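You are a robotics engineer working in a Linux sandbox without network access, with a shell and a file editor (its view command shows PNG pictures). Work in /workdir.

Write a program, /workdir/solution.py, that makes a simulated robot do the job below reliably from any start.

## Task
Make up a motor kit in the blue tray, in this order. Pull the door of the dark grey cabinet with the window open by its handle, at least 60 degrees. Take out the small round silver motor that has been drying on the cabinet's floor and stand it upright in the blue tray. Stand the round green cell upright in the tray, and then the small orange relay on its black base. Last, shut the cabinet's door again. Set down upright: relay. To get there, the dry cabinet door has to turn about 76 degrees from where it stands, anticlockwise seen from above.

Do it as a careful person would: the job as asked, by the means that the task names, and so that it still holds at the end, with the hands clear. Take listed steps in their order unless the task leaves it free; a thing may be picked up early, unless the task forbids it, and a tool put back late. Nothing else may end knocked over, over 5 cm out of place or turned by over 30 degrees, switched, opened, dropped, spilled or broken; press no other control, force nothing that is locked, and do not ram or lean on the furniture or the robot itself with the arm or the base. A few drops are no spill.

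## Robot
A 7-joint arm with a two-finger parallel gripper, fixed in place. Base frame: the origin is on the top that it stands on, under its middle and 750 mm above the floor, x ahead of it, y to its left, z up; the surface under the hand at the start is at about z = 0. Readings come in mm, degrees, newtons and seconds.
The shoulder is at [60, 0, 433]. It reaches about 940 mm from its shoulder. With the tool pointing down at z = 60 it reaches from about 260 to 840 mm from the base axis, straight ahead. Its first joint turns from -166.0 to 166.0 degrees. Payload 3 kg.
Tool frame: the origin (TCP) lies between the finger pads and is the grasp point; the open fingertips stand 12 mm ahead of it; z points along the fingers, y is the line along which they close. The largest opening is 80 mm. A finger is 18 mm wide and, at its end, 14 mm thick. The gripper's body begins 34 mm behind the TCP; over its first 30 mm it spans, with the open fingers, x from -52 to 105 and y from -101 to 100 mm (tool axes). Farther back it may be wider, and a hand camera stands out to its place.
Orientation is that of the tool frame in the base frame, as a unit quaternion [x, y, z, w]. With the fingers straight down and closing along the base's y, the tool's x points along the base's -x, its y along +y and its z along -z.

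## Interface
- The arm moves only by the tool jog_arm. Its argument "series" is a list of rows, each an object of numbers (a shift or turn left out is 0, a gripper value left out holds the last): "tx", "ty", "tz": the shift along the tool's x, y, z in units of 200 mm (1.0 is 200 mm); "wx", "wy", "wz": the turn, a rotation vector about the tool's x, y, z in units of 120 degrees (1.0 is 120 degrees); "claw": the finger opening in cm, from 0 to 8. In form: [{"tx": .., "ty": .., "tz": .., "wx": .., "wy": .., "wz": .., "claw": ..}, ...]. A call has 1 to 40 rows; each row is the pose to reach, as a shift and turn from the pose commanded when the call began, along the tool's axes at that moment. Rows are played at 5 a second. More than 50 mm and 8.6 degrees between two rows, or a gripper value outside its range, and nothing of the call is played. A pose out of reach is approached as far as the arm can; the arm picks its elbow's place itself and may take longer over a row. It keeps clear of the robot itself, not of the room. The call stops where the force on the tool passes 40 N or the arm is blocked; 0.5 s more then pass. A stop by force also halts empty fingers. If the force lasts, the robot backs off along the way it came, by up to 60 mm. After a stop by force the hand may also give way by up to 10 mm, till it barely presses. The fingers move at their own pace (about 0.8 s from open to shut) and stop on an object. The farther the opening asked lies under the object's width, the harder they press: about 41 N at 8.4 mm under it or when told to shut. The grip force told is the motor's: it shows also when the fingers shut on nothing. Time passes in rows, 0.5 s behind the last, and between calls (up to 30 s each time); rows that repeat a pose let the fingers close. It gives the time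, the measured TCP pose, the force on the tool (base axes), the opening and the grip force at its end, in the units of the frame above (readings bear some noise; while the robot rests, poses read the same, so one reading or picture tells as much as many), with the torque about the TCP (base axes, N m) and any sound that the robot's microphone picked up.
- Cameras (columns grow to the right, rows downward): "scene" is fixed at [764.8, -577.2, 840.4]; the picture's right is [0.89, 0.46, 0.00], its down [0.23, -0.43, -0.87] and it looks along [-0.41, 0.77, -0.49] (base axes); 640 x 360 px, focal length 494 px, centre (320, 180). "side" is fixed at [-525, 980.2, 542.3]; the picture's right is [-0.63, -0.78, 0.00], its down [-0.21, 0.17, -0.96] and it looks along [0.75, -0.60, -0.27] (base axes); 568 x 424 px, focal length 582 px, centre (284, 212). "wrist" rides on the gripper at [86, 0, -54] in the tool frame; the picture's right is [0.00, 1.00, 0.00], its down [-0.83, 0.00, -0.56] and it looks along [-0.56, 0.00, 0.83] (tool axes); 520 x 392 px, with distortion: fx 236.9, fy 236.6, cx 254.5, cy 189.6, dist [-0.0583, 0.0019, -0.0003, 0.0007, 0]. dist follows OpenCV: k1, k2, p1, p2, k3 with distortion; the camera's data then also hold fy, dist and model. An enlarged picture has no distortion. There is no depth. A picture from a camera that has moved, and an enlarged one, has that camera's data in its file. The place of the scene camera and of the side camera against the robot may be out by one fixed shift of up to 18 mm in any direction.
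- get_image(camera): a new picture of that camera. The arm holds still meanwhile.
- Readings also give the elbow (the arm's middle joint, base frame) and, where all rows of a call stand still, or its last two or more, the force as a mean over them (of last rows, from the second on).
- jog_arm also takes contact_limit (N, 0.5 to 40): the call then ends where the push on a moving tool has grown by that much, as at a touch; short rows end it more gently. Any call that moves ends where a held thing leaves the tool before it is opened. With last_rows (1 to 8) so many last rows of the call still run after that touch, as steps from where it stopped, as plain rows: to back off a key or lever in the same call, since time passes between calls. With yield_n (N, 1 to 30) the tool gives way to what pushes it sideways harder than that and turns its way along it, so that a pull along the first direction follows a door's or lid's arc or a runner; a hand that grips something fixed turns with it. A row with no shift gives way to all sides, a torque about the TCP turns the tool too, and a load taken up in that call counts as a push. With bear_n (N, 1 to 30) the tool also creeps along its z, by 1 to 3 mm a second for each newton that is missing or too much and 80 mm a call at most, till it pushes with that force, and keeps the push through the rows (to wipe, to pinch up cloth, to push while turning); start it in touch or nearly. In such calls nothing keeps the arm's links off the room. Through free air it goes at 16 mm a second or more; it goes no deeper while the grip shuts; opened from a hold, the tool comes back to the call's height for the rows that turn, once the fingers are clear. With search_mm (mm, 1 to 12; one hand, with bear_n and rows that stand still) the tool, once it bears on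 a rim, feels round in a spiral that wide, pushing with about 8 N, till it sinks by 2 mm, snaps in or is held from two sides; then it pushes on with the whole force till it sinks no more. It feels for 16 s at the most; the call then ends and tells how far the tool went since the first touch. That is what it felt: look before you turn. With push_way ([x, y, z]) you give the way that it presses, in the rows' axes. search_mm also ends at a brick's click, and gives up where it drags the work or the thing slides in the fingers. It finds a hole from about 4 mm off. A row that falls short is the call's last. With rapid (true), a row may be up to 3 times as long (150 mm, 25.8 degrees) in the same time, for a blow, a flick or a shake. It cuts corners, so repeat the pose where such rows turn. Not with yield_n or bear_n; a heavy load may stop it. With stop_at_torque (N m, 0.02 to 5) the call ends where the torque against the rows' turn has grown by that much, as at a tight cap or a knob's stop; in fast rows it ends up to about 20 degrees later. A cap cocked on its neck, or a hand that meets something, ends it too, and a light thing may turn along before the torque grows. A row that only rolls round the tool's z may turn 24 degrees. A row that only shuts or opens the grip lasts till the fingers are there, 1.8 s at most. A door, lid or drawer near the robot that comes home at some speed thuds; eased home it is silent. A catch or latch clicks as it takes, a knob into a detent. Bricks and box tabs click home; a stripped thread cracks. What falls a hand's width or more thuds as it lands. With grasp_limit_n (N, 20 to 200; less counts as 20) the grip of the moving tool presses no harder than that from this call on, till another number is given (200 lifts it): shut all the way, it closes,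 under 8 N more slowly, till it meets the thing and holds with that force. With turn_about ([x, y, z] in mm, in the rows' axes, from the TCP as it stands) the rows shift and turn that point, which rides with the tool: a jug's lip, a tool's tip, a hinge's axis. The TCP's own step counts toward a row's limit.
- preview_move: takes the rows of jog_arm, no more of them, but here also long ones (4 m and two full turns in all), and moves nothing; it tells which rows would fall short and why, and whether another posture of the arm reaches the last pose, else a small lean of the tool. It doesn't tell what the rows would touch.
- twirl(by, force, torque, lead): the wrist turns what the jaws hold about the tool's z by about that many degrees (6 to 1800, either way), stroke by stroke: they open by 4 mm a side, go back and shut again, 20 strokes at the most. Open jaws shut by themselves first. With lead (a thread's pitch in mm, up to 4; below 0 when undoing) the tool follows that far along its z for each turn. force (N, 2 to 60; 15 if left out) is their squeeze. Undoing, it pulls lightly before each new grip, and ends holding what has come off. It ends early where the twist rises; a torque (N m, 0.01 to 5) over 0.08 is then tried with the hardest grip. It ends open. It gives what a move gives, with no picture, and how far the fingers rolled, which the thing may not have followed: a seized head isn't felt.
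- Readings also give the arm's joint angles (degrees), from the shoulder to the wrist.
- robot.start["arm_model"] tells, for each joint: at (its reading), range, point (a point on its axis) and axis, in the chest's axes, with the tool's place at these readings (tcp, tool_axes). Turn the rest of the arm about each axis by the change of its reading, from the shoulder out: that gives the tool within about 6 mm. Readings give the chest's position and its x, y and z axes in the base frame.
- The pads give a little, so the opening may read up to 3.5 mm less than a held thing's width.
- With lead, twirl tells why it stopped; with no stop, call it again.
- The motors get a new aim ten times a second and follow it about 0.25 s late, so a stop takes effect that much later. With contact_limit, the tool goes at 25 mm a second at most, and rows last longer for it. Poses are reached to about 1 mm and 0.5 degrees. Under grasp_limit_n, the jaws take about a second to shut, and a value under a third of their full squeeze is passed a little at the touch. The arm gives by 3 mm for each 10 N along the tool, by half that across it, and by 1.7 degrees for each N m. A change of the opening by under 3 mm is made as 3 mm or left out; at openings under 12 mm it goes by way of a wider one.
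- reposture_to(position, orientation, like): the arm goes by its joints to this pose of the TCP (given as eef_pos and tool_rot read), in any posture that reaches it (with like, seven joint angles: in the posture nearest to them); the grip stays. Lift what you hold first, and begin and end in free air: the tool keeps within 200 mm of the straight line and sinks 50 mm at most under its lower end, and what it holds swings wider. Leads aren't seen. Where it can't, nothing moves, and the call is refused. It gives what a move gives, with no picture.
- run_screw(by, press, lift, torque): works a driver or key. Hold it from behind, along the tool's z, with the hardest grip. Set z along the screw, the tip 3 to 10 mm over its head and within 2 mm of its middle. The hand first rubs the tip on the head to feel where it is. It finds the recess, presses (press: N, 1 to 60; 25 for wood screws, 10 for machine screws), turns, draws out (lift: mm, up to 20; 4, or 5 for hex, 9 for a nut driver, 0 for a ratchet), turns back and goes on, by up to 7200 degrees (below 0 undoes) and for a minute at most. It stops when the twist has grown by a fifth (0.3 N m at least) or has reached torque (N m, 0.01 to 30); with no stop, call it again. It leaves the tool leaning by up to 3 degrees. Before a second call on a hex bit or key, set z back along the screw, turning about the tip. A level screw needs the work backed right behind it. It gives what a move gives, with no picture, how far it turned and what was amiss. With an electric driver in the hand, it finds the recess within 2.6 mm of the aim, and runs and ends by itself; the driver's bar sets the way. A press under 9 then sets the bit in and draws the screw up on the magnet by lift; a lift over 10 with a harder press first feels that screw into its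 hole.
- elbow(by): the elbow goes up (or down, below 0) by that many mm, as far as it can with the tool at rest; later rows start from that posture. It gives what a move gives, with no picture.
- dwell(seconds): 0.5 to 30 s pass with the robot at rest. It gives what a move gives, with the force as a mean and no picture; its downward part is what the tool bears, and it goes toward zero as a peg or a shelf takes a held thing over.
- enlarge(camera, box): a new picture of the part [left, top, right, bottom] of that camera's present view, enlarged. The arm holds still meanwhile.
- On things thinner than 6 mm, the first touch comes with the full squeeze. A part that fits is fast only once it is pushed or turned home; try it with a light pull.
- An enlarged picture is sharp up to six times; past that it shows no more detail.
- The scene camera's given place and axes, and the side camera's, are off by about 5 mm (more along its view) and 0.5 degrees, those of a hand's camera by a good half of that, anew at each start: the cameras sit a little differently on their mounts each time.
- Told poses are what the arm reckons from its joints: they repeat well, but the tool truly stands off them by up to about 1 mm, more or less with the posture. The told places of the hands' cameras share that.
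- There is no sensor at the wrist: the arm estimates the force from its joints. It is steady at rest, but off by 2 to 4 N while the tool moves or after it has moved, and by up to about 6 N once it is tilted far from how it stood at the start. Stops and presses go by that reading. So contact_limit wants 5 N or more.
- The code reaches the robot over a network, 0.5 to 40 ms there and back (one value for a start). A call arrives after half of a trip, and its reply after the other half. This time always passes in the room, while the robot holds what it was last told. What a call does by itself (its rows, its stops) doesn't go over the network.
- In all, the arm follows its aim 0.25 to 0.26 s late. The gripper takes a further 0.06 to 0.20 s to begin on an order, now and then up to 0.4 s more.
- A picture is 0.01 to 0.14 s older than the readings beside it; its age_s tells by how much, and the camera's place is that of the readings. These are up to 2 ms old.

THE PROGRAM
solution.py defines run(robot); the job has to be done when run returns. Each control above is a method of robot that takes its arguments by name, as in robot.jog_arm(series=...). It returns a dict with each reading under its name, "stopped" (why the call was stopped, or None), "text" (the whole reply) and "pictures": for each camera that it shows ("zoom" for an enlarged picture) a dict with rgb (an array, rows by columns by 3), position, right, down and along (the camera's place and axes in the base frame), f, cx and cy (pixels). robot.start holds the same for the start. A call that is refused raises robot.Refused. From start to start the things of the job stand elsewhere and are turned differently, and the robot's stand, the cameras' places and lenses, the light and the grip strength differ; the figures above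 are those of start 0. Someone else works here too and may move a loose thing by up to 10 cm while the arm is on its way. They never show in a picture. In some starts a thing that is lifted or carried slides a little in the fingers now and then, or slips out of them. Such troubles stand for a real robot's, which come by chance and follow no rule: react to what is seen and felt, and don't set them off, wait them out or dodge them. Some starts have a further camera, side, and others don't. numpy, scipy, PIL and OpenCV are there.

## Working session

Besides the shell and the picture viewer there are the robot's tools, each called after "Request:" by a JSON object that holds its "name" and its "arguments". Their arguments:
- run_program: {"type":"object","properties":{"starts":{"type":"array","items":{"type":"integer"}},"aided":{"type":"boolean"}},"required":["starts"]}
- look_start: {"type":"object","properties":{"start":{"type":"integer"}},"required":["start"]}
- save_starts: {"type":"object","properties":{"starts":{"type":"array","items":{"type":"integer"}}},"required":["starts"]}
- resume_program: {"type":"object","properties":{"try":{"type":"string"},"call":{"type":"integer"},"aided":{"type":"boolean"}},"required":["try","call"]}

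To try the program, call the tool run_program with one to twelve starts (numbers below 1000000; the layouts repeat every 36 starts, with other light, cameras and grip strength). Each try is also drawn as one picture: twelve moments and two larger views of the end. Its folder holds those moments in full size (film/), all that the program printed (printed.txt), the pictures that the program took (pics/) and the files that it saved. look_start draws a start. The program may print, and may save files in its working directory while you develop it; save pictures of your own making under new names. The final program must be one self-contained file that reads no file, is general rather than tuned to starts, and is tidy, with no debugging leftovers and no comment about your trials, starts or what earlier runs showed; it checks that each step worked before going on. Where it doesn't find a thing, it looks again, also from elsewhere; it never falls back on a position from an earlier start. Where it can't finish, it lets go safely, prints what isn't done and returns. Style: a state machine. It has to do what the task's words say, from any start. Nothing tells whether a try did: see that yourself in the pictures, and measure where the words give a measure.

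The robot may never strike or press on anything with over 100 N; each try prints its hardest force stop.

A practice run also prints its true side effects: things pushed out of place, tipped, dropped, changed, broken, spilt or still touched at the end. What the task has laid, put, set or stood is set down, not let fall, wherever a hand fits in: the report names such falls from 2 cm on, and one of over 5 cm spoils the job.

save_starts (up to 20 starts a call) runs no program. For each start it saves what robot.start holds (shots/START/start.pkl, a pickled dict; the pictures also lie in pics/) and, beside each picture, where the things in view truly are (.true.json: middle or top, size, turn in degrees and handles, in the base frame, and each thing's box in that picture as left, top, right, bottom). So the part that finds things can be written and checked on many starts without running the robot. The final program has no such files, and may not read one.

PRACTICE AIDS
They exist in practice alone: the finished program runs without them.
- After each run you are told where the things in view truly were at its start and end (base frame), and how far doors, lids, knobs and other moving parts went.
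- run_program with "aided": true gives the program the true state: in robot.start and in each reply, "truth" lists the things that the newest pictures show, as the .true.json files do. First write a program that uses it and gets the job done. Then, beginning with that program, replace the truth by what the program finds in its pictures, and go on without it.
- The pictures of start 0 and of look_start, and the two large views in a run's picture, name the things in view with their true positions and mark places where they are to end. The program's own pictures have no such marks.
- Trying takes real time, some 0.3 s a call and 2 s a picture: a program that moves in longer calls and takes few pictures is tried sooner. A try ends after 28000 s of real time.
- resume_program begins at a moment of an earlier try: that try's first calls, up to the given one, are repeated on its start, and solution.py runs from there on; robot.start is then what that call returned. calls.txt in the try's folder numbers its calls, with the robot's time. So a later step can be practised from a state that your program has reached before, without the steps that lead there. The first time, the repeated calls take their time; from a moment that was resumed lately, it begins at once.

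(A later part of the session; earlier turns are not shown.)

```bash
cd /workdir; cat src/60_job.py
```

```text
# --------------------------------------------------------------------------
# The job
# --------------------------------------------------------------------------

class State(Enum):
    CHOOSE = auto()
    FIND_CABINET = auto()
    SURVEY = auto()
    FIND_DOOR = auto()
    OPEN_DOOR = auto()
    LOCATE = auto()
    ROLL = auto()
    PICK = auto()
    CARRY = auto()
    SET_DOWN = auto()
    CHECK_KIT = auto()
    SHUT_DOOR = auto()
    RECOVER = auto()
    GIVE_UP = auto()
    END = auto()


# Scores of a fit that is worth a closer look, that is accepted, and that needs no second look.
HINT, FOUND, CERTAIN = 0.28, 0.36, 0.44
# Door angles to work at, and those that make way for a part that is under the door.
OPEN_ANGLES, NARROW_ANGLES = (76, 84, 68, 88, 64), (50, 35, 20)
SHUT_ANGLE = 2.0
CLOSE = (220, 270, 330)
# Bench places to look at, in the cabinet's frame, and from how far.
VANTAGES = (((-270, 150, 0), 450), ((-140, 240, 0), 300), ((-400, 240, 0), 300), ((-380, 10, 0), 300),
            ((-140, 40, 0), 300), ((-600, 100, 0), 350))
MOST_SETBACKS = 10


class Job:
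    """Each state has a method of its name that does one step and returns the next state."""

    def __init__(self, robot):
        self.robot = robot
        self.arm = Arm(robot)
        self.room = Room()
        self.correction = None
        self.door_is_known = self.door_was_opened = False
        self.door_goal = None
        self.part = None
        self.hold = self.berths = self.placing = None
        self.tray_is_checked = False
        self.whereabouts = {}
        self.failed_grasps = []
        self.touched, self.set_in_tray, self.done, self.abandoned = set(), set(), set(), set()
        self.setbacks = Counter()

    def run(self):
        state = State.CHOOSE
        while state is not State.END:
            try:
                state = getattr(self, state.name.lower())()
            except (Setback, self.robot.Refused) as setback:
                print(f"{state.name.lower().replace('_', ' ')}: {setback}")
                state = self.after_setback(state)
        self.report()

    def after_setback(self, state):
        self.setbacks[self.part] += 1
        if state is State.GIVE_UP:
            return State.END
        if self.setbacks[self.part] > MOST_SETBACKS + 2 * (self.part is not None):
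            return State.GIVE_UP
        if state is State.RECOVER:
            return State.CHOOSE
        return State.RECOVER

    def report(self):
        undone = [f"the {part.name} does not stand in the tray" for part in KIT if part not in self.done]
        if not self.door_was_opened:
            undone.insert(0, "the door was not opened")
        elif not self.door_is_known or self.room.door_angle > SHUT_ANGLE:
            undone.append("the door is not shut")
        print("Not done: " + "; ".join(undone) + "." if undone else "The kit stands in the tray and the door is shut.")

    # ---- states ----

    def choose(self):
        """Goes on with the first thing that is still to do."""
        room = self.room
        if self.hold:
            return State.CARRY
        self.abandoned |= {part for part in KIT if self.setbacks[part] > MOST_SETBACKS}
        self.part = None
        if not room.cabinet:
            return State.FIND_CABINET
        if not self.door_is_known:
            return State.FIND_DOOR
        if not room.tray:
            return State.SURVEY
        waiting = [part for part in KIT if part not in self.done | self.abandoned]
        if not waiting:
            return State.SHUT_DOOR if room.door_angle > SHUT_ANGLE else State.END
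        if not self.door_goal or abs(room.door_angle - self.door_goal) > 3:
            return State.OPEN_DOOR
        self.part = waiting[0]
        return State.LOCATE

    def find_cabinet(self):
        """First roughly, from the fixed cameras and from high up, then closely by its front panel."""
        pictures = [Picture(data, FREE_ROWS if camera == "wrist" else None)
                    for camera, data in self.robot.start["pictures"].items()]
        bearing = heading(locate_cabinet(pictures).frame.to_base(CABINET.middle))
        for turn in (0, 45, -45, 90, -90, 135, -135):
            target = spin(np.clip(wrap(bearing + turn), -150, 150)) @ [620, 0, 100]
            overview = self.view(target, heading(target) + np.array([0, 20, -20]), (35, 25, 45), (620, 680))
            pictures.append(overview)
            rough = locate_cabinet(pictures)
            if rough.frame and match([overview], CABINET, [rough.frame], 30, 6)[0].score > HINT:
                break
        else:
            raise Setback("the cabinet is not in sight")
        self.room.cabinet = rough.frame
        try:
            yaws = rough.frame.yaw + np.array([0, 15, -15, 30, -30])
            front = self.view(rough.frame.to_base((0, 185, 80)), yaws, (55, 45, 35), (350, 400, 300))
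        finally:
            self.room.cabinet = None
        seen = measure_cabinet(front, rough.frame)
        if seen.score < HINT:
            raise Setback("the cabinet's panel is not where it seemed to be")
        self.room.cabinet = seen.frame
        return State.CHOOSE

    def find_door(self):
        """Measures the door's angle from above."""
        room, cabinet = self.room, self.room.cabinet
        picture = self.view(cabinet.to_base((-120, 180, 300)), cabinet.yaw + np.array([0, -30, 30, -60, 60]), (30, 20), (330, 380))
        angle, lead = measure_door(picture, room, np.arange(0, 93, 0.75))
        room.door_angle = angle if angle > SHUT_ANGLE else 0.0
        if lead < 0.07:
            raise Setback("the door does not show clearly")
        self.door_is_known = True
        return State.CHOOSE

    def survey(self):
        """Finds the tray, and the parts that stand on the bench."""
        room = self.room
        for picture, target in self.vantages():
            tray = find_tray([picture], room, target, 500)
            if tray.score > CERTAIN and not room.tray:
                room.tray = tray.frame
            for part in {CELL, RELAY} - set(room.parts):
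                seen = best(find_part([picture], room, part, target, 400, False))
                if seen.score > CERTAIN:
                    self.note(part, seen.frame)
            if room.tray and CELL in room.parts and RELAY in room.parts:
                break
        if not room.tray:
            raise Setback("the tray is not in sight")
        return State.CHOOSE

    def open_door(self):
        waiting = [part for part in KIT if part in self.room.parts and part not in self.done]
        self.door_goal = self.door_goal or self.best_door_angle(waiting, OPEN_ANGLES)
        self.swing_door(self.door_goal)
        self.door_was_opened = self.door_is_known = True
        return State.CHOOSE

    def locate(self):
        """Looks for the part where it was last, then all over the bench."""
        room, part = self.room, self.part
        room.parts.pop(part, None)
        for picture, target, radius in self.searches(part):
            for seen in find_part([picture], room, part, target, radius, part in self.touched)[:3]:
                if seen.score > HINT and self.confirm(part, seen, picture):
                    if part in self.set_in_tray and room.stands_in_tray(part):
                        self.done.add(part)
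                        return State.CHOOSE
                    return State.PICK
        self.touched.add(part)
        self.setbacks[part] += 2
        raise Setback(f"the {part.name} is not in sight")

    def pick(self):
        arm, room, part = self.arm, self.room, self.part
        _, self.berths, ranked = self.plan_transfer(room, part)
        if not ranked:
            narrow = () if room.in_cabinet(room.middle_of(part)) else NARROW_ANGLES
            self.door_goal = self.best_door_angle([part], OPEN_ANGLES + narrow)
            return State.ROLL if abs(self.door_goal - room.door_angle) < 3 else State.OPEN_DOOR
        hold, play = ranked[0].choice
        arm.open(hold.width + play)
        option = arm.begin(self.by_carry(ranked), self.travel_setting())
        grasp, lifted, away = self.aimed(option.poses[3::3])
        self.failed_grasps.append(grasp)
        arm.move(grasp, contact_limit=12)
        arm.grip(hold.width)
        self.failed_grasps.pop()
        self.hold, self.tray_is_checked = hold, False
        del room.parts[part]
        arm.move(lifted, away, step=8)
        return State.CARRY

    def roll(self):
        """Rolls a part that lies too close to a wall to be taken, with a light press on its top."""
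        arm, room, part = self.arm, self.room, self.part
        ranked = [] if room.parts[part].upright else arm.rank(*strokes(room, part))
        self.setbacks[part] += 1 if ranked else 3
        if not ranked:
            raise Setback(f"the {part.name} is out of reach")
        arm.open(0)
        (touch, axes), *stroke = self.aimed(arm.begin(ranked, self.travel_setting()).poses[3::3])
        arm.move((touch + 6 * UP, axes), contact_limit=12)
        if not arm.feel_down(touch - 6 * UP):
            raise Setback(f"the fingers did not meet the {part.name}")
        press = arm.place - touch - 1.5 * UP
        arm.move(*((place + press, axes) for place in (touch, *(place for place, _ in stroke))), step=6)
        return State.CHOOSE

    def carry(self):
        """Takes the part to just over its place, and sees that the tray is still there."""
        arm, room, hold = self.arm, self.room, self.hold
        ranked = arm.rank(*carries(room, hold, arm.pose, self.berths), onward=True)
        if ranked:
            self.placing = ranked[0]
            arm.move(*self.placing.poses[:-7])
        else:
            self.placing = arm.begin(arm.rank(*placings(room, hold, self.berths)), self.travel_setting())
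        if room.in_tray(self.placing.choice.origin) and not self.tray_is_checked:
            self.tray_is_checked = True
            if match([self.picture()], TRAY, [room.tray], 4, 1.5)[0].score < HINT:
                self.look_at_tray()
                self.berths = tray_berths(room, hold.part)
                return State.CARRY
        return State.SET_DOWN

    def set_down(self):
        arm, room, hold = self.arm, self.room, self.hold
        berth, (place, _), away = self.placing.choice, self.placing.poses[-4], self.placing.poses[-1]
        if arm.feel_down(place - 8 * UP) and arm.place[2] > place[2] + 21:
            arm.move((place + HOVER * UP, arm.axes))
            self.berths = [other for other in self.berths if np.linalg.norm(other[0].origin - berth.origin) > 35]
            raise Setback(f"something is in the {hold.part.name}'s way down")
        self.hold = None
        self.note(hold.part, berth)
        arm.open(hold.width + RELEASE_PLAY)
        arm.move(away)
        if self.door_goal in NARROW_ANGLES and berth.upright:
            self.door_goal = None
        if not room.in_tray(berth.origin):
            self.setbacks[hold.part] += 1
            return State.CHOOSE
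        self.set_in_tray.add(hold.part)
        return State.CHECK_KIT

    def check_kit(self):
        """Sees that each part that was set in the tray stands there."""
        room, picture = self.room, self.look_at_tray()
        self.done.clear()
        for part in self.set_in_tray & set(room.parts):
            seen = best(find_part([picture], room, part, room.middle_of(part), 10, True))
            if seen.score > HINT:
                self.note(part, seen.frame)
                if room.stands_in_tray(part):
                    self.done.add(part)
        return State.CHOOSE

    def shut_door(self):
        self.swing_door(0.0)
        self.find_door()
        if self.room.door_angle:
            raise Setback("the door has not stayed shut")
        return State.CHECK_KIT

    def recover(self):
        """Frees the hand, unless it still has a good hold of a part, and backs away."""
        if not (self.hold and self.arm.held_width):
            self.let_go()
            self.back_off()
        elif self.hold.can_stand and self.setbacks[self.part] % 3 == 0:
            self.berths = bench_berths(self.room, self.part)
        return State.CHOOSE

    def give_up(self):
        self.let_go()
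        self.back_off()
        return State.END

    # ---- the hand ----

    def let_go(self):
        """Opens the jaws; a part that is still in them is first lowered till it stands."""
        arm, hold, self.hold = self.arm, self.hold, None
        arm.held_width = None
        if hold:
            floor = self.room.floor_under(arm.place)
            self.whereabouts[hold.part] = floor + 15 * UP
            if arm.opening > 3:
                arm.feel_down(floor + LOWEST_TCP * UP)
        if 3 < arm.opening < 31:
            arm.open(arm.opening + RELEASE_PLAY)

    def aimed(self, poses):
        """The poses, shifted to where the part shows from close by. From here on it counts as touched."""
        room, part = self.room, self.part
        seen = fit_part([self.picture()], room, part, room.parts[part])
        shift = seen.frame.to_base(part.middle) - room.middle_of(part)
        if seen.score < 0.22 or np.linalg.norm(shift) > 9:
            raise Setback(f"the {part.name} is no longer where it was")
        self.touched.add(part)
        self.set_in_tray.discard(part)
        return [(place + shift, axes) for place, axes in poses]

    def back_off(self):
        boxes = self.room.boxes(without=self.part) + BENCH_TOP
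        ranked = self.arm.rank(*retreats(self.arm.pose, Setting(boxes, self.arm.opening)), onward=True)
        if ranked:
            self.arm.trace(ranked[0].poses, contact_limit=15)

    def travel_setting(self):
        return Setting(self.room.boxes() + BENCH_CLUTTER, self.arm.opening, self.hold and self.hold.spheres(sag=10))

    # ---- looking ----

    def picture(self):
        data = self.robot.get_image(camera="wrist")["pictures"]["wrist"]
        if self.correction is None:
            self.correction = camera_correction(Picture(data), self.arm.opening)
        return Picture(data, FREE_ROWS, self.correction)

    def view(self, target, yaws, pitches, distances):
        setting = self.travel_setting()
        self.arm.begin(self.arm.rank(*views(self.room, target, yaws, pitches, distances, setting)), setting)
        return self.picture()

    def view_close(self, target, yaw=None, pitches=(25, 10, 40, 55), distances=CLOSE):
        """A look at a place from near by, best along `yaw`, which else is away from the robot."""
        if self.room.in_cabinet(target):
            return self.view(target, self.room.cabinet.yaw + np.array([0, -15, 15, -30]), (50, 60, 70), (220, 270))
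        turns = (0, 30, -30, 60, -60, 90, -90, 120, -120, 150, -150) if yaw is None else (0, 180, 25, -25, 155, -155, 50, -50)
        return self.view(target, (heading(target) if yaw is None else yaw) + np.array(turns), pitches, distances)

    def vantages(self):
        """Pictures of the bench from one place after another, each with the point that it looks at."""
        cabinet = self.room.cabinet
        yaws = cabinet.yaw + np.array([90, -90, 70, -70, 45, -45, 0])
        for point, distance in VANTAGES:
            target = cabinet.to_base(point)
            setting = self.travel_setting()
            ranked = self.arm.rank(*views(self.room, target, yaws, (5, 20, 35), (distance, distance - 40, distance + 60), setting))
            if ranked:
                self.arm.begin(ranked, setting)
                yield self.picture(), target

    def searches(self, part):
        """Pictures to look for a part in, each with the middle and the radius of the search."""
        shelf = self.room.cabinet.to_base((70, 190, CABINET_FLOOR + 20))
        target = self.whereabouts.get(part, shelf if part is MOTOR else None)
        if target is not None:
            picture = self.view_close(target, distances=(320, 280, 240) if part in self.touched else CLOSE)
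            yield picture, target, 200
            if not self.room.in_cabinet(target):
                yield self.view_close(target, heading(picture.axes[:, 0]), (40, 25, 10)), target, 170
        for picture, target in self.vantages():
            yield picture, target, 350
        if part is MOTOR:
            yield self.view_close(shelf), shelf, 250

    def confirm(self, part, seen, picture):
        """Notes where the part is, if it shows plainly or a second look from another side bears it out."""
        middle = seen.frame.to_base(part.middle)
        if seen.score < CERTAIN or not seen.frame.upright or np.linalg.norm(middle - picture.eye) > 340:
            second = self.view_close(middle, heading(picture.axes[:, 0]) if seen.frame.upright else seen.frame.yaw, (40, 25, 10))
            seen = best(find_part([picture, second], self.room, part, middle, 10, part in self.touched))
        if seen.score > FOUND:
            self.note(part, seen.frame)
        return seen.score > FOUND

    def note(self, part, frame):
        self.room.parts[part] = frame
        self.whereabouts[part] = self.room.middle_of(part)

    def look_at_tray(self):
        """Finds the tray anew, looking further afield if need be, and returns a picture of it."""
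        room = self.room
        picture = self.view_close(room.tray.to_base(15 * UP), pitches=(15, 30, 45))
        seen = find_tray([picture], room, room.tray.origin, 150)
        if seen.score < FOUND:
            picture, seen = next(((picture, seen) for picture, target in self.vantages()
                                  for seen in [find_tray([picture], room, target, 500)] if seen.score > CERTAIN), (picture, None))
        if seen is None:
            raise Setback("the tray is not in sight")
        room.move_tray(seen.frame)
        return picture

    # ---- planning ----

    def plan_transfer(self, room, part):
        """The cost, the berths and the ranked picks for the hold that suits both picking and placing. A part that
        can't go straight into the tray is first stood on the bench or, failing that, laid where it is easier to take."""
        holds = upright_holds(part) if room.parts[part].upright else lying_holds(room, part)
        standable = [hold for hold in holds if hold.can_stand]
        for detour, (usable, berths_for) in enumerate(((standable, tray_berths), (standable, bench_berths),
                                                       (holds, partial(lying_berths, rank=self.arm.rank)))):
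            if usable and (detour < 2 or not room.parts[part].upright):
                berths = berths_for(room, part)
                cost, ranked = self.best_picks(room, usable, berths)
                if ranked:
                    return cost + 40 * detour, berths, ranked
        return 200, None, []

    def best_picks(self, room, holds, berths):
        lowest, chosen = np.inf, []
        for hold, play in product(holds, PICK_PLAYS):
            if hold.cost + PICK_PLAYS[0] - play + 4 > lowest:
                continue
            options, settings = picks(room, hold, play)
            options = [option for option in options if not any(alike(option.poses[3], pose) for pose in self.failed_grasps)]
            if not (shortlist(options, settings) and shortlist(*placings(room, hold, berths))):
                continue
            ranked = self.arm.rank(options, settings)
            if ranked and ranked[0].cost + 2 < lowest:
                placing = self.arm.planner.rank(*placings(room, hold, berths), ranked[0].posture)
                if placing and ranked[0].cost + placing[0].cost < lowest:
                    lowest, chosen = ranked[0].cost + placing[0].cost, ranked
        return lowest, chosen

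    def by_carry(self, ranked):
        """The best few of the ranked picks, reordered by how well the part can be carried on from them."""
        def cost(pick):
            ways = carries(self.room, pick.choice[0], pick.poses[-1], self.berths)
            onward = self.arm.planner.rank(*ways, pick.last_posture, onward=True)
            return pick.cost + (onward[0].cost if onward else 45)

        return sorted(distinct(ranked, 6), key=cost)

    def best_door_angle(self, parts, angles):
        """The angle that leaves the arm the most room to transfer the parts."""
        costs = {self.door_goal: 190} if self.door_goal else {}
        for angle in (angle for angle in angles if angle not in costs):
            room = replace(self.room, door_angle=angle, parts=dict(self.room.parts))
            each = [0]
            for part in parts:
                each.append(self.plan_transfer(room, part)[0])
                del room.parts[part]
            swing = self.arm.rank(*swings(self.room, angle))
            costs[angle] = sum(each) + (swing[0].cost if swing else 1e3) + abs(angle - OPEN_ANGLES[0]) / 3
            if swing and max(each) < (150 if self.door_goal else 18):
                break
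        return min(costs, key=costs.get)

    # ---- the door ----

    def swing_door(self, goal):
        """Takes the handle and leads the door round its hinge, giving way to what pushes across the arc.
        A door to be shut is eased home till its catch has clicked and it bears on its frame."""
        arm, room = self.arm, self.room
        arm.open(HANDLE_OPENING)
        option = arm.begin(arm.rank(*swings(room, goal)), self.travel_setting())
        self.door_is_known = False
        arm.move(option.poses[2], contact_limit=12)
        free = arm.force
        arm.grip(HANDLE_WIDTH)
        end = goal or min(2.5, room.door_angle)
        stages = np.array_split(np.linspace(room.door_angle, end, 43)[1:], 7)
        if not goal:
            stages += [[angle, angle] for angle in np.arange(end - 0.3, -2.5, -0.3)]
        aim, give, clicked = option.poses[2], np.zeros(3), False
        for angles in stages:
            inward, force = room.door.axes[:, 0], arm.force - free
            clicked |= arm.clicked
            if not goal and room.door_angle < 1.5 and -force @ inward > (8 if clicked else 28):
                break
            give += 0.1 * (force - (force @ inward) * inward)
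            poses = [handle_pose(room.cabinet.turned(angle).shifted(give), *option.choice) for angle in angles]
            if not arm.follow(poses, origin=aim):
                room.door_angle = wrap(heading(room.cabinet.to_local(arm.place - give)) - heading(HANDLE))
                raise Setback(f"the door is held up ({arm.stopped})")
            aim, room.door_angle = poses[-1], angles[-1]
        room.door_angle = goal
        arm.open(HANDLE_OPENING)
        arm.move((option.poses[-1][0] + give, option.poses[-1][1]))


def run(robot):
    Job(robot).run()
```

```bash
cd /workdir; cat dev/build.sh dev/spy.py dev/lie.py dev/lie.sh dev/fuzz.sh dev/cover.py dev/why.py dev/lg.sh
```

```text
# build.sh            -> final file;   build.sh dev [hook] -> with the logging harness
cd /workdir; cat src/00_head.py src/10_arm.py src/20_world.py src/30_plan.py src/35_moves.py src/40_robot.py src/50_vision.py src/60_job.py > solution.py
if [ "$1" = dev ]; then cat dev/spy.py $2 >> solution.py; fi
python -m py_compile solution.py && wc -l solution.py


# ---------------- dev harness (never part of the final file) ----------------
import pickle,time,sys as _sys,traceback
np.set_printoptions(suppress=True,linewidth=200,precision=1)
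NAMES={'motor':'damp motor','cell':'cell with a tab','relay':'open relay'}
class Spy:
    def __init__(s,r): s.r=r; s.start=r.start; s.Refused=r.Refused; s.n=0; s.truth={}; s.data=[]; s.last=r.start; s.state=''; s.job=None; s.log=open('log.txt','w'); s.upd(r.start)
    def say(s,*a): print(*a,file=s.log,flush=True)
    def upd(s,r):
        for t in r.get('truth',[]):
            if 'top' not in t:
                o=s.truth.get(t['name'])
                if o and 'tilt' in t and (o['centre']!=t['centre'] or o['tilt']!=t['tilt']): s.say('   truth',t['name'],t['centre'],'yaw',t['yaw'],'tilt',t['tilt'],t.get('foot_top_z'))
                s.truth[t['name']]=t
    def __getattr__(s,k):
        def f(**a):
            s.n+=1
            try: r=getattr(s.r,k)(**a)
            except s.Refused as e: s.say(s.n,k,'REFUSED',e); raise
            if k=='get_image':
                T={t['name']:t for t in r.get('truth',[]) if 'top' not in t}; s.upd(r); j=s.job; p=r['pictures'][a['camera']]
                s.data.append(dict(tag=s.state,n=s.n,pic=p,seen=T,truth=dict(s.truth),last={k:s.last[k] for k in ('eef_pos','tool_rot','opening','joint angles')},corr=j.correction,
                    room=dict(cab=j.room.cabinet and (j.room.cabinet.origin,j.room.cabinet.yaw),door=j.room.door_angle,tray=j.room.tray and (j.room.tray.origin,j.room.tray.yaw),parts={q.name:(f.origin,f.yaw,f.rest) for q,f in j.room.parts.items()})))
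                s.say(s.n,'PIC',len(s.data)-1)
            elif 'eef_pos' in r:
                s.last=r
                ex=[l for l in r['text'].split('\n') if l.startswith('heard')]
                s.say(s.n,k[:4],r['time'],np.array(r['eef_pos']),np.array(r['joint angles']).round(),'F',r['contact_force'],'w',r['opening'],r['grasp_force'],(r['stopped'] or '')[:70],ex or '', ('dq %.1f'%np.abs(np.array(a['like'])-r['joint angles']).max()) if 'like' in a else '')
                s.upd(r)
            return r
        return f
def _desc(x):
    if isinstance(x,list): return '; '.join(map(_desc,x[:3]))
    if isinstance(x,Sighting): return '%.2f %s'%(x.score,x.frame and '%s %.1f%s'%(x.frame.origin,x.frame.yaw,'' if x.frame.upright else ' LYING'))
    return str(x)
def _watch(name):
    fn=globals()[name]
    def g(*a,**k):
        r=fn(*a,**k)
        if _sys._getframe(1).f_code.co_name not in ('<listcomp>','find_part'): SPY.say('  ',name,*[p.name for p in a if isinstance(p,Part)],_desc(r))
        return r
    globals()[name]=g
for _n in 'camera_correction locate_cabinet measure_cabinet measure_door find_tray fit_part find_part'.split(): _watch(_n)
def _state(name):
    fn=getattr(Job,name)
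    def g(self):
        SPY.state=name+' '+(self.part.name if self.part else '')
        if name!='choose': SPY.say('STATE',SPY.state,self.hold and 'w%.0f %s lean %.0f'%(self.hold.width,self.hold.place,self.hold.lean) or '')
        try: return HOOKS.get(name,lambda j,f:f(j))(self,fn)
        except Setback as e: SPY.say('SETBACK',e); raise
    setattr(Job,name,g)
HOOKS={}
for _s in State:
    if _s is not State.END: _state(_s.name.lower())
def run(robot):
    global SPY
    SPY=Spy(robot); SPY.job=j=Job(SPY); t=time.time()
    try: j.run()
    finally:
        SPY.say('real %.0f s'%(time.time()-t)); pickle.dump(SPY.data,open('data.pkl','wb'))
# coverage of the lying-part recovery in the toy world: lie.py seeds...
import sys
exec(open('/workdir/dev/fake.py').read().split("if __name__")[0])
def setup(n):
    global F
    F=Fake(n,'plain'); rng=F.rng; W=F.W; part=KIT[rng.choice(3,p=[.5,.35,.15])]; W.door_angle=76
    slots=rng.permutation([(-35,-20),(35,20),(-35,20),(35,-20)])
    j=Job(F)
    for k,p in enumerate(KIT[:KIT.index(part)]): W.parts[p]=Frame(W.tray.to_base((*slots[k],3))); j.done.add(p); j.set_in_tray.add(p)
    a=W.cabinet.to_base((-25,223,0)) if part is MOTOR else W.parts[part].origin; s=np.clip(rng.uniform(-.5,1.3),0,1)
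    W.parts[part]=Frame((a+s*(W.tray.origin-a))*[1,1,0])
    for _ in range(50):
        f=W.parts[part]; F.settle(part,True,30)
        if not W.in_cabinet(W.middle_of(part)): break
        W.parts[part]=f
    j.room=replace(W,parts=dict(W.parts)); j.door_is_known=j.door_was_opened=True; j.door_goal=76; j.touched.add(part); j.whereabouts[part]=W.middle_of(part); j.correction=np.zeros(3)
    j.abandoned=set(KIT[KIT.index(part)+1:]); j.shut_door=lambda: State.END
    g=W.parts[part]; m=W.middle_of(part)
    return j,part,'%s %s %.0f%s'%(part.name,W.cabinet.to_local(m)[:2].round(),wrap(g.yaw-W.cabinet.yaw),' tray%s %.0f'%(W.tray.to_local(m)[:2].round(),wrap(g.yaw-W.tray.yaw)) if W.in_tray(m) else '')
if __name__=='__main__':
    for n in map(int,sys.argv[1:]):
        f=io.StringIO(); t=time.time(); j,part,d=setup(n)
        with contextlib.redirect_stdout(f):
            try: j.run()
            except Exception: print(' '.join(traceback.format_exc().split('\n')[-4:]))
        L=[l for l in f.getvalue().split('\n') if l and 'Not done' not in l]
        print(n,'ok' if F.W.stands_in_tray(part) else 'FAIL','%.0fs'%(time.time()-t),d,'|',' | '.join(F.notes),dict(Counter(L)) or '',flush=True)
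export OMP_NUM_THREADS=1; cd /workdir
python dev/lie.py $(seq $1 2 $2) > /tmp/l_a.txt 2>&1 & python dev/lie.py $(seq $(($1+1)) 2 $2) > /tmp/l_b.txt 2>&1; wait
cat /tmp/l_a.txt /tmp/l_b.txt | sort -n > /tmp/l.txt
echo "ok $(grep -c ' ok ' /tmp/l.txt) laid $(grep -c LAID /tmp/l.txt) stood $(grep -c STOOD /tmp/l.txt) roll $(grep -c ROLL /tmp/l.txt) door $(grep -c door /tmp/l.txt)"
grep 'FAIL\|{\|LAID.*LAID\|STOOD.*STOOD' /tmp/l.txt | cut -c1-260
# fuzz.sh mode from to
export OMP_NUM_THREADS=1; cd /workdir
python dev/fake.py $1 $(seq $2 2 $3) > /tmp/f_$1_a.txt 2>&1 & python dev/fake.py $1 $(seq $(($2+1)) 2 $3) > /tmp/f_$1_b.txt 2>&1; wait
cat /tmp/f_$1_a.txt /tmp/f_$1_b.txt | sort -n
import sys
exec(open('/workdir/dev/lie.py').read().split("if __name__=='__main__':\n    for n")[0])
rng=np.random.default_rng(1)
def hands(yaw,t):
    c,s=np.cos(np.radians(t)),np.sin(np.radians(t)); z=0*c; M=np.array([[-c,z,s],[z,z+1,z],[-s,z,-c]]).transpose(2,0,1)
    return Rotation.from_euler('z',yaw[:,None],degrees=True).as_matrix()@M
def bestgap(room,part,askmax,zmax,off,play,N=2500):
    fr=room.parts[part]; fl=room.floor_under(room.middle_of(part))[2]; B=room.boxes(without=part)+room.floors(); out=[]
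    for side in (1,2):
        w=part.size[2] if side==2 else (26.5 if part.is_round else 16 if abs(fr.rest[2,0])>.5 else 26)
        ask=rng.uniform(-1,1,N)*askmax; yaw=fr.yaw+ask+90*(side==2)+180*rng.integers(2,size=N); t=rng.uniform(-60,32,N); A=hands(yaw,t)
        s=np.full(N,part.size[2]/2) if side==2 else rng.uniform(6,36 if part is MOTOR else 44,N) if part.is_round else np.full(N,19.5)
        P=fr.to_base(s[:,None]*UP); P[:,2]=fl+rng.uniform(18,zmax,N)
        if side==2: P+=spin(fr.yaw)[:,1]*rng.uniform(-off,off,(N,1))
        S=Setting(B,w+play+askmax/6); g=(hand_gaps(P,A,S)[:,:2]-[4,1.5]).min(1); k=np.argsort(-g)[:100]
        g=np.min([g[k]]+[(hand_gaps(P[k]-d*A[k,:,2],A[k],S)[:,:2]-[4,1.5]).min(1) for d in (23,46,70)],axis=0); out.append(g.max())
    return max(out)
R=[]
for n in range(int(sys.argv[1]),int(sys.argv[2])):
    j,part,d=setup(n); room=j.room
    if lying_holds(room,part) and any(shortlist(*picks(room,h,16)) for h in lying_holds(room,part)[:30]): R.append(0); continue
    R.append(1); st=bool(shortlist(*strokes(room,part)))
    if not st: print(n,d,'gaps %.1f %.1f %.1f %.1f'%(bestgap(room,part,0,25,5,16),bestgap(room,part,25,25,5,16),bestgap(room,part,0,25,5,8),bestgap(room,part,30,25,6,8)),flush=True)
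print('no hold',sum(R),'of',len(R))
import sys
exec(open('/workdir/dev/lie.py').read().split("if __name__=='__main__':\n    for n")[0])
for n in map(int,sys.argv[1:]):
    j,part,d=setup(n); room=j.room; cab=room.cabinet; fr=room.parts[part]
    print(n,d,'tray',cab.to_local(room.tray.origin).round(),round(wrap(room.tray.yaw-cab.yaw,180)),'robot',cab.to_local([0,0,0]).round())
    H=lying_holds(room,part); out=[]
    for h in H[:40]:
        o,s=picks(room,h,16); p,A=h.pose_at(fr)
        out.append('w%.0f s%.0f y%.0f t%.0f:%d/%d'%(h.width,h.place[2],wrap(heading(A[:,1])-90-cab.yaw),np.degrees(np.arcsin(-A[2,0])),len(shortlist(o,s)),len(j.arm.rank(o,s))))
    print('  holds',len(H),out[:10],'reachable',sum(not o.endswith('/0') for o in out))
    if not H:
        res=[]; S=lambda w:Setting(room.boxes(without=part)+room.floors(),w+16)
        for (side,w,s_),ask in product([(1,27,9),(1,27,22),(1,27,35),(2,49,24)],(0,22,-22,35,-35)):
            for yaw,t,z in product(range(0,360,90),range(-70,41,5),(18.5,22)):
                A=hand(fr.yaw+yaw+ask,t)
                if abs((fr.axes.T@A)[side,1])>.8:
                    p=np.r_[fr.to_base(s_*UP)[:2],z+room.floor_under(fr.origin)[2]]; g=hand_gaps(p,A,S(w))[:2]; res.append((round(float(min(g-[4,1.5])),1),side,s_,ask,round(wrap(fr.yaw+yaw+ask-cab.yaw)),t,z,g.round(1).tolist()))
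        for r in sorted(res,reverse=True)[:4]: print('   ',r)
# lg.sh run_dir_suffix  [pattern to start from] [lines]
f=/workdir/runs/$1/log.txt
grep -v '^[0-9]* repo' $f | sed -E 's/\[ *-?[0-9]+\. +-?[0-9]+\. +-?[0-9]+\. +-?[0-9]+\. +-?[0-9]+\. +-?[0-9]+\. +-?[0-9]+\.\]//; s/ +/ /g; s/\.0([],])/\1/g; s/the force on the tool changed.*/FORCE/; s/ jog_//; s/truth (damp |open )?//; s/ with a tab//' | sed -n "/${2:-STATE}/,\$p" | head -${3:-1000} | cut -c1-150
```

```bash
cd /workdir; cat dev/fake.py; ls runs/011_start45; cat runs/011_start45/printed.txt | head -30
```

```text
# toy world for dry runs of planning + job logic. usage: fake.py mode starts...   mode: plain|slip|lie|move
import sys,time,io,contextlib,os,traceback; sys.path.insert(0,'/workdir/dev')
from util import *
exec(''.join(open(f'/workdir/src/{n}.py').read() for n in '00_head 10_arm 20_world 30_plan 35_moves 40_robot 50_vision 60_job'.split()))
NAMES={MOTOR:'damp motor',CELL:'cell with a tab',RELAY:'open relay'}
class Fake:
    class Refused(Exception): pass
    def __init__(s,n,mode):
        st,T=load(n%36); s.K=Kinematics(st); s.q=np.array(st['joint angles']); s.w=80; s.start=st; s.mode=mode; s.rng=np.random.default_rng(n); s.n=0; s.hops=0
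        o,R=hframe(T); t=T.get('blue board tray'); c=t['centre'] if t else T['blue board tray_top']['top']; t=t or T['blue board tray_top']
        s.W=Room(Frame(o,heading(R[:,0])),0,Frame(np.array(c)*[1,1,0],t['yaw']),{p:Frame(np.array([*T[k]['centre'][:2],T[k]['foot_top_z'][0]],float),T[k]['yaw']) for p,k in NAMES.items()})
        s.held=None; s.door=False; s.victim=KIT[s.rng.integers(3)] if mode!='plain' else None; s.count=s.rng.integers(3,45); s.notes=[]
    def pose(s): p,R,_=s.K.forward(s.q); return p[0],R[0]
    def rep(s,stopped=None):
        p,R=s.pose(); s.n+=1; F=np.zeros(3); txt=''
        if s.door and s.W.door_angle<0.2: F=s.W.door.axes[:,0]*30*s.W.door_angle; txt='heard: click'
        return dict(eef_pos=p.tolist(),tool_rot=Rotation.from_matrix(R).as_quat().tolist(),contact_force=F.tolist(),opening=s.w,stopped=stopped,text=txt,**{'joint angles':s.q.tolist()})
    def carry(s):
        p,R=s.pose()
        if s.door: s.W.door_angle=wrap(heading(s.W.cabinet.to_local(p))-heading(HANDLE))
        if s.held:
            part,o,A=s.held; s.W.parts[part]=Frame(p+R@o,0,R@A)
    def settle(s,part,lie=False,scatter=0):
        f=s.W.parts[part]; A=f.axes
        for _ in range(200):
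            m=f.to_base(part.middle)+scatter*s.rng.normal(size=3); spot=s.W.floor_under(m)
            if lie: g=part.resting(spot,s.rng.uniform(0,360),part.lying_rests[s.rng.integers(len(part.lying_rests))])
            elif A[2,2]>0.85: g=part.resting(spot,heading(A[:,0]))
            else: g=part.resting(spot,heading(A[:,2]),max(part.lying_rests,key=lambda r:r[2]@A[2]))
            if not scatter or (distance_to(s.W.boxes(without=part),g.to_base(part.corners)+[0,0,1]).min()>0.5 and s.W.cabinet.to_local(spot)[1]<355): break
        if lie and part.is_round and s.rng.random()<0.6:
            way=spin(g.yaw+90)[:,0]
            for _ in range(s.rng.integers(20,80)):
                h=g.shifted(way)
                if distance_to(s.W.boxes(without=part),h.to_base(part.corners)+[0,0,1]).min()<0.3:
                    for h in (g.turned(a,part.middle).shifted(way*.5) for a in (2,-2)):
                        if distance_to(s.W.boxes(without=part),h.to_base(part.corners)+[0,0,1]).min()>=0.3: break
                    else: break
                if s.W.cabinet.to_local(h.to_base(part.middle))[1]>350 or s.W.floor_under(h.to_base(part.middle))[2]!=spot[2]: break
                g=h; way=spin(g.yaw+90)[:,0]
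        s.W.parts[part]=g
    def reposture_to(s,position,orientation,like): s.q=np.array(like); s.hops+=bool(s.held); s.carry(); return s.rep()
    def jog_arm(s,series,**k):
        assert 1<=len(series)<=40; p,R=s.pose(); last=np.zeros(6)
        for i,r in enumerate(series):
            v=np.array([r.get(n,0) for n in 'tx ty tz wx wy wz'.split()])*([200]*3+[120]*3)
            assert np.linalg.norm((v-last)[:3])<=50 and (Rotation.from_rotvec(v[3:],degrees=True)*Rotation.from_rotvec(last[3:],degrees=True).inv()).magnitude()<np.radians(8.6); last=v
            s.q=s.K.track(s.q,p+R@v[:3],R@Rotation.from_rotvec(v[3:],degrees=True).as_matrix())[0][0]; s.carry()
            if s.held:
                part=s.held[0]; f=s.W.parts[part]
                if 'contact_limit' in k and v[:3]@R[2]<0 and f.to_base(part.corners)[:,2].min()<s.W.floor_under(f.origin)[2]-0.5: return s.rep('touch')
                if part is s.victim and s.mode in('slip','lie') and 'contact_limit' not in k:
                    s.count-=1
                    if s.count<0:
                        s.held=s.victim=None; s.w=0; s.settle(part,s.mode=='lie',25); g=s.W.parts[part]
                        s.notes.append('SLIP %s %s %.0f%s'%(part.name,s.W.cabinet.to_local(g.to_base(part.middle)).round(),wrap(g.yaw-s.W.cabinet.yaw),' tray' if s.W.in_tray(g.origin) else '')); return s.rep('left the tool')
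            if s.w==0 and not s.held:
                P_=s.pose()[0]
                for part,f in s.W.parts.items():
                    m=f.to_base(part.middle); top=f.to_base(part.corners)[:,2].max()
                    if not f.upright and np.linalg.norm((P_-m)[:2])<10 and P_[2]-12<top:
                        if 'contact_limit' in k: return s.rep('touch')
                        d=(R@(np.array([series[-1].get(n,0) for n in ('tx','ty','tz')])))*[1,1,0]
                        if np.linalg.norm(d)>0.05 and not getattr(s,'rolled',0)==s.n: s.rolled=s.n; s.W.parts[part]=f.shifted(unit(d)*s.rng.uniform(7,16)); s.notes.append('ROLL')
            if 'claw' in r and i==0:
                assert 0<=r['claw']<=8
                if r['claw']>0:
                    s.w=r['claw']*10; s.door=False; s.W.door_angle=max(0,s.W.door_angle)
                    if s.held: s.settle(s.held[0]); s.held=None
                else:
                    s.w=0
                    if np.linalg.norm((s.W.door.to_base(HANDLE)-p)[:2])<8 and p[2]>190: s.door=True; s.w=10
                    for part,f in s.W.parts.items():
                        l=f.to_local(p+6*R[:,2]*(not f.upright))
                        if np.hypot(*l[:2])<12.5 and 3<l[2]<part.size[2]+2: s.held=(part,(f.origin-p)@R,R.T@f.axes); s.w=part.size[2] if abs(f.axes[:,2]@R[:,1])>0.7 else 26 if part.is_round or abs(f.axes[:,0]@R[:,1])>0.7 else 15
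        return s.rep()
    def get_image(s,camera):
        p,R=s.pose()
        if s.mode=='move' and s.victim and np.linalg.norm(s.W.middle_of(s.victim)-p)<85:
            part,f=s.victim,s.W.parts[s.victim]; s.victim=None
            for _ in range(300):
                g=f.shifted(spin(s.rng.uniform(0,360))[:,0]*s.rng.uniform(60,100)).turned(s.rng.normal(0,20)); l=s.W.cabinet.to_local(g.origin)
                if s.W.floor_under(g.origin)[2]==f.origin[2] and distance_to(s.W.boxes(without=part),g.origin[None]+[0,0,35])[0]>28 and l[1]<345 and (part is not MOTOR or l[0]>25): break
            s.W.parts[part]=g; s.notes.append('MOVED %s %s'%(part.name,l.round()))
        c,n=np.cos(np.radians(34)),np.sin(np.radians(34))
        return dict(pictures={'wrist':dict(s.start['pictures']['wrist'],position=p+R@CAMERA_PLACE,right=R[:,1],down=R@[-c,0,-n],along=R@[-n,0,c])})
def shows(P,pt): return all(p.pixels(pt)[1] for p in P)
def camera_correction(*a): return np.zeros(3)
def locate_cabinet(P): return Sighting(.5,F.W.cabinet)
def match(P,shape,frames,*a): return [Sighting(.5*(shape is TRAY or shows(P,frames[0].to_base(shape.middle)*[1,1,.3])),frames[0])]
def measure_cabinet(p,g): return Sighting(.5,g)
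def measure_door(p,room,angles): return F.W.door_angle,.5
def find_tray(P,room,a,r): return Sighting(.5*shows(P,F.W.tray.origin),F.W.tray)
def fit_part(P,room,part,f): g=F.W.parts[part]; return Sighting(.5*shows(P,F.W.middle_of(part)),g)
def find_part(P,room,part,a,r,lie):
    g=F.W.parts[part]; return [Sighting(.5,g)] if shows(P,F.W.middle_of(part)) and np.linalg.norm((F.W.middle_of(part)-a)[:2])<r+40 and (lie or g.upright) else []
_pick,_carry,_swing=Job.pick,Job.carry,Job.swing_door
def carry(j):
    r=_carry(j); b=j.placing.choice; F.notes.append('%s(%.0f,%.0f,%d)%s %.0f z%.0f'%(j.part.name[0],j.hold.width,j.hold.place[2],j.hold.lean,'' if j.room.in_tray(b.origin) else 'STOOD' if b.upright else 'LAID',j.placing.cost,j.placing.poses[0][0][2]-j.placing.poses[-4][0][2] if len(j.placing.poses)>8 else -1)); return r
def swing(j,g): F.notes.append('door%d'%g); _swing(j,g)
Job.carry,Job.swing_door=carry,swing
if __name__=='__main__':
    for n in map(int,sys.argv[2:]):
        f=io.StringIO(); t=time.time(); F=Fake(n,sys.argv[1])
        with contextlib.redirect_stdout(f):
            try: run(F)
            except Exception: print(' '.join(traceback.format_exc().split('\n')[-4:]))
        ok=all(F.W.stands_in_tray(p) for p in KIT) and F.W.door_angle<1
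        L=[l for l in f.getvalue().split('\n') if l and 'The kit stands' not in l and 'slipped' not in l]
        print(n,'ok' if ok else 'FAIL','%.0fs'%(time.time()-t),F.n,'hops',F.hops,'|',' | '.join(F.notes),dict(Counter(L)) or '',flush=True)
calls.txt
data.pkl
film.png
log.txt
printed.txt
solution.py
pick: what the jaws held has slipped
pick: the motor is out of reach
pick: the motor is out of reach
pick: the motor is out of reach
pick: the motor is out of reach
pick: the motor is out of reach
pick: the motor is out of reach
pick: the motor is out of reach
pick: the motor is out of reach
pick: what the jaws held has slipped
carry: the tray has been moved
carry: the tray has been moved
pick: the relay is no longer where it was
Not done: the motor does not stand in the tray.
```

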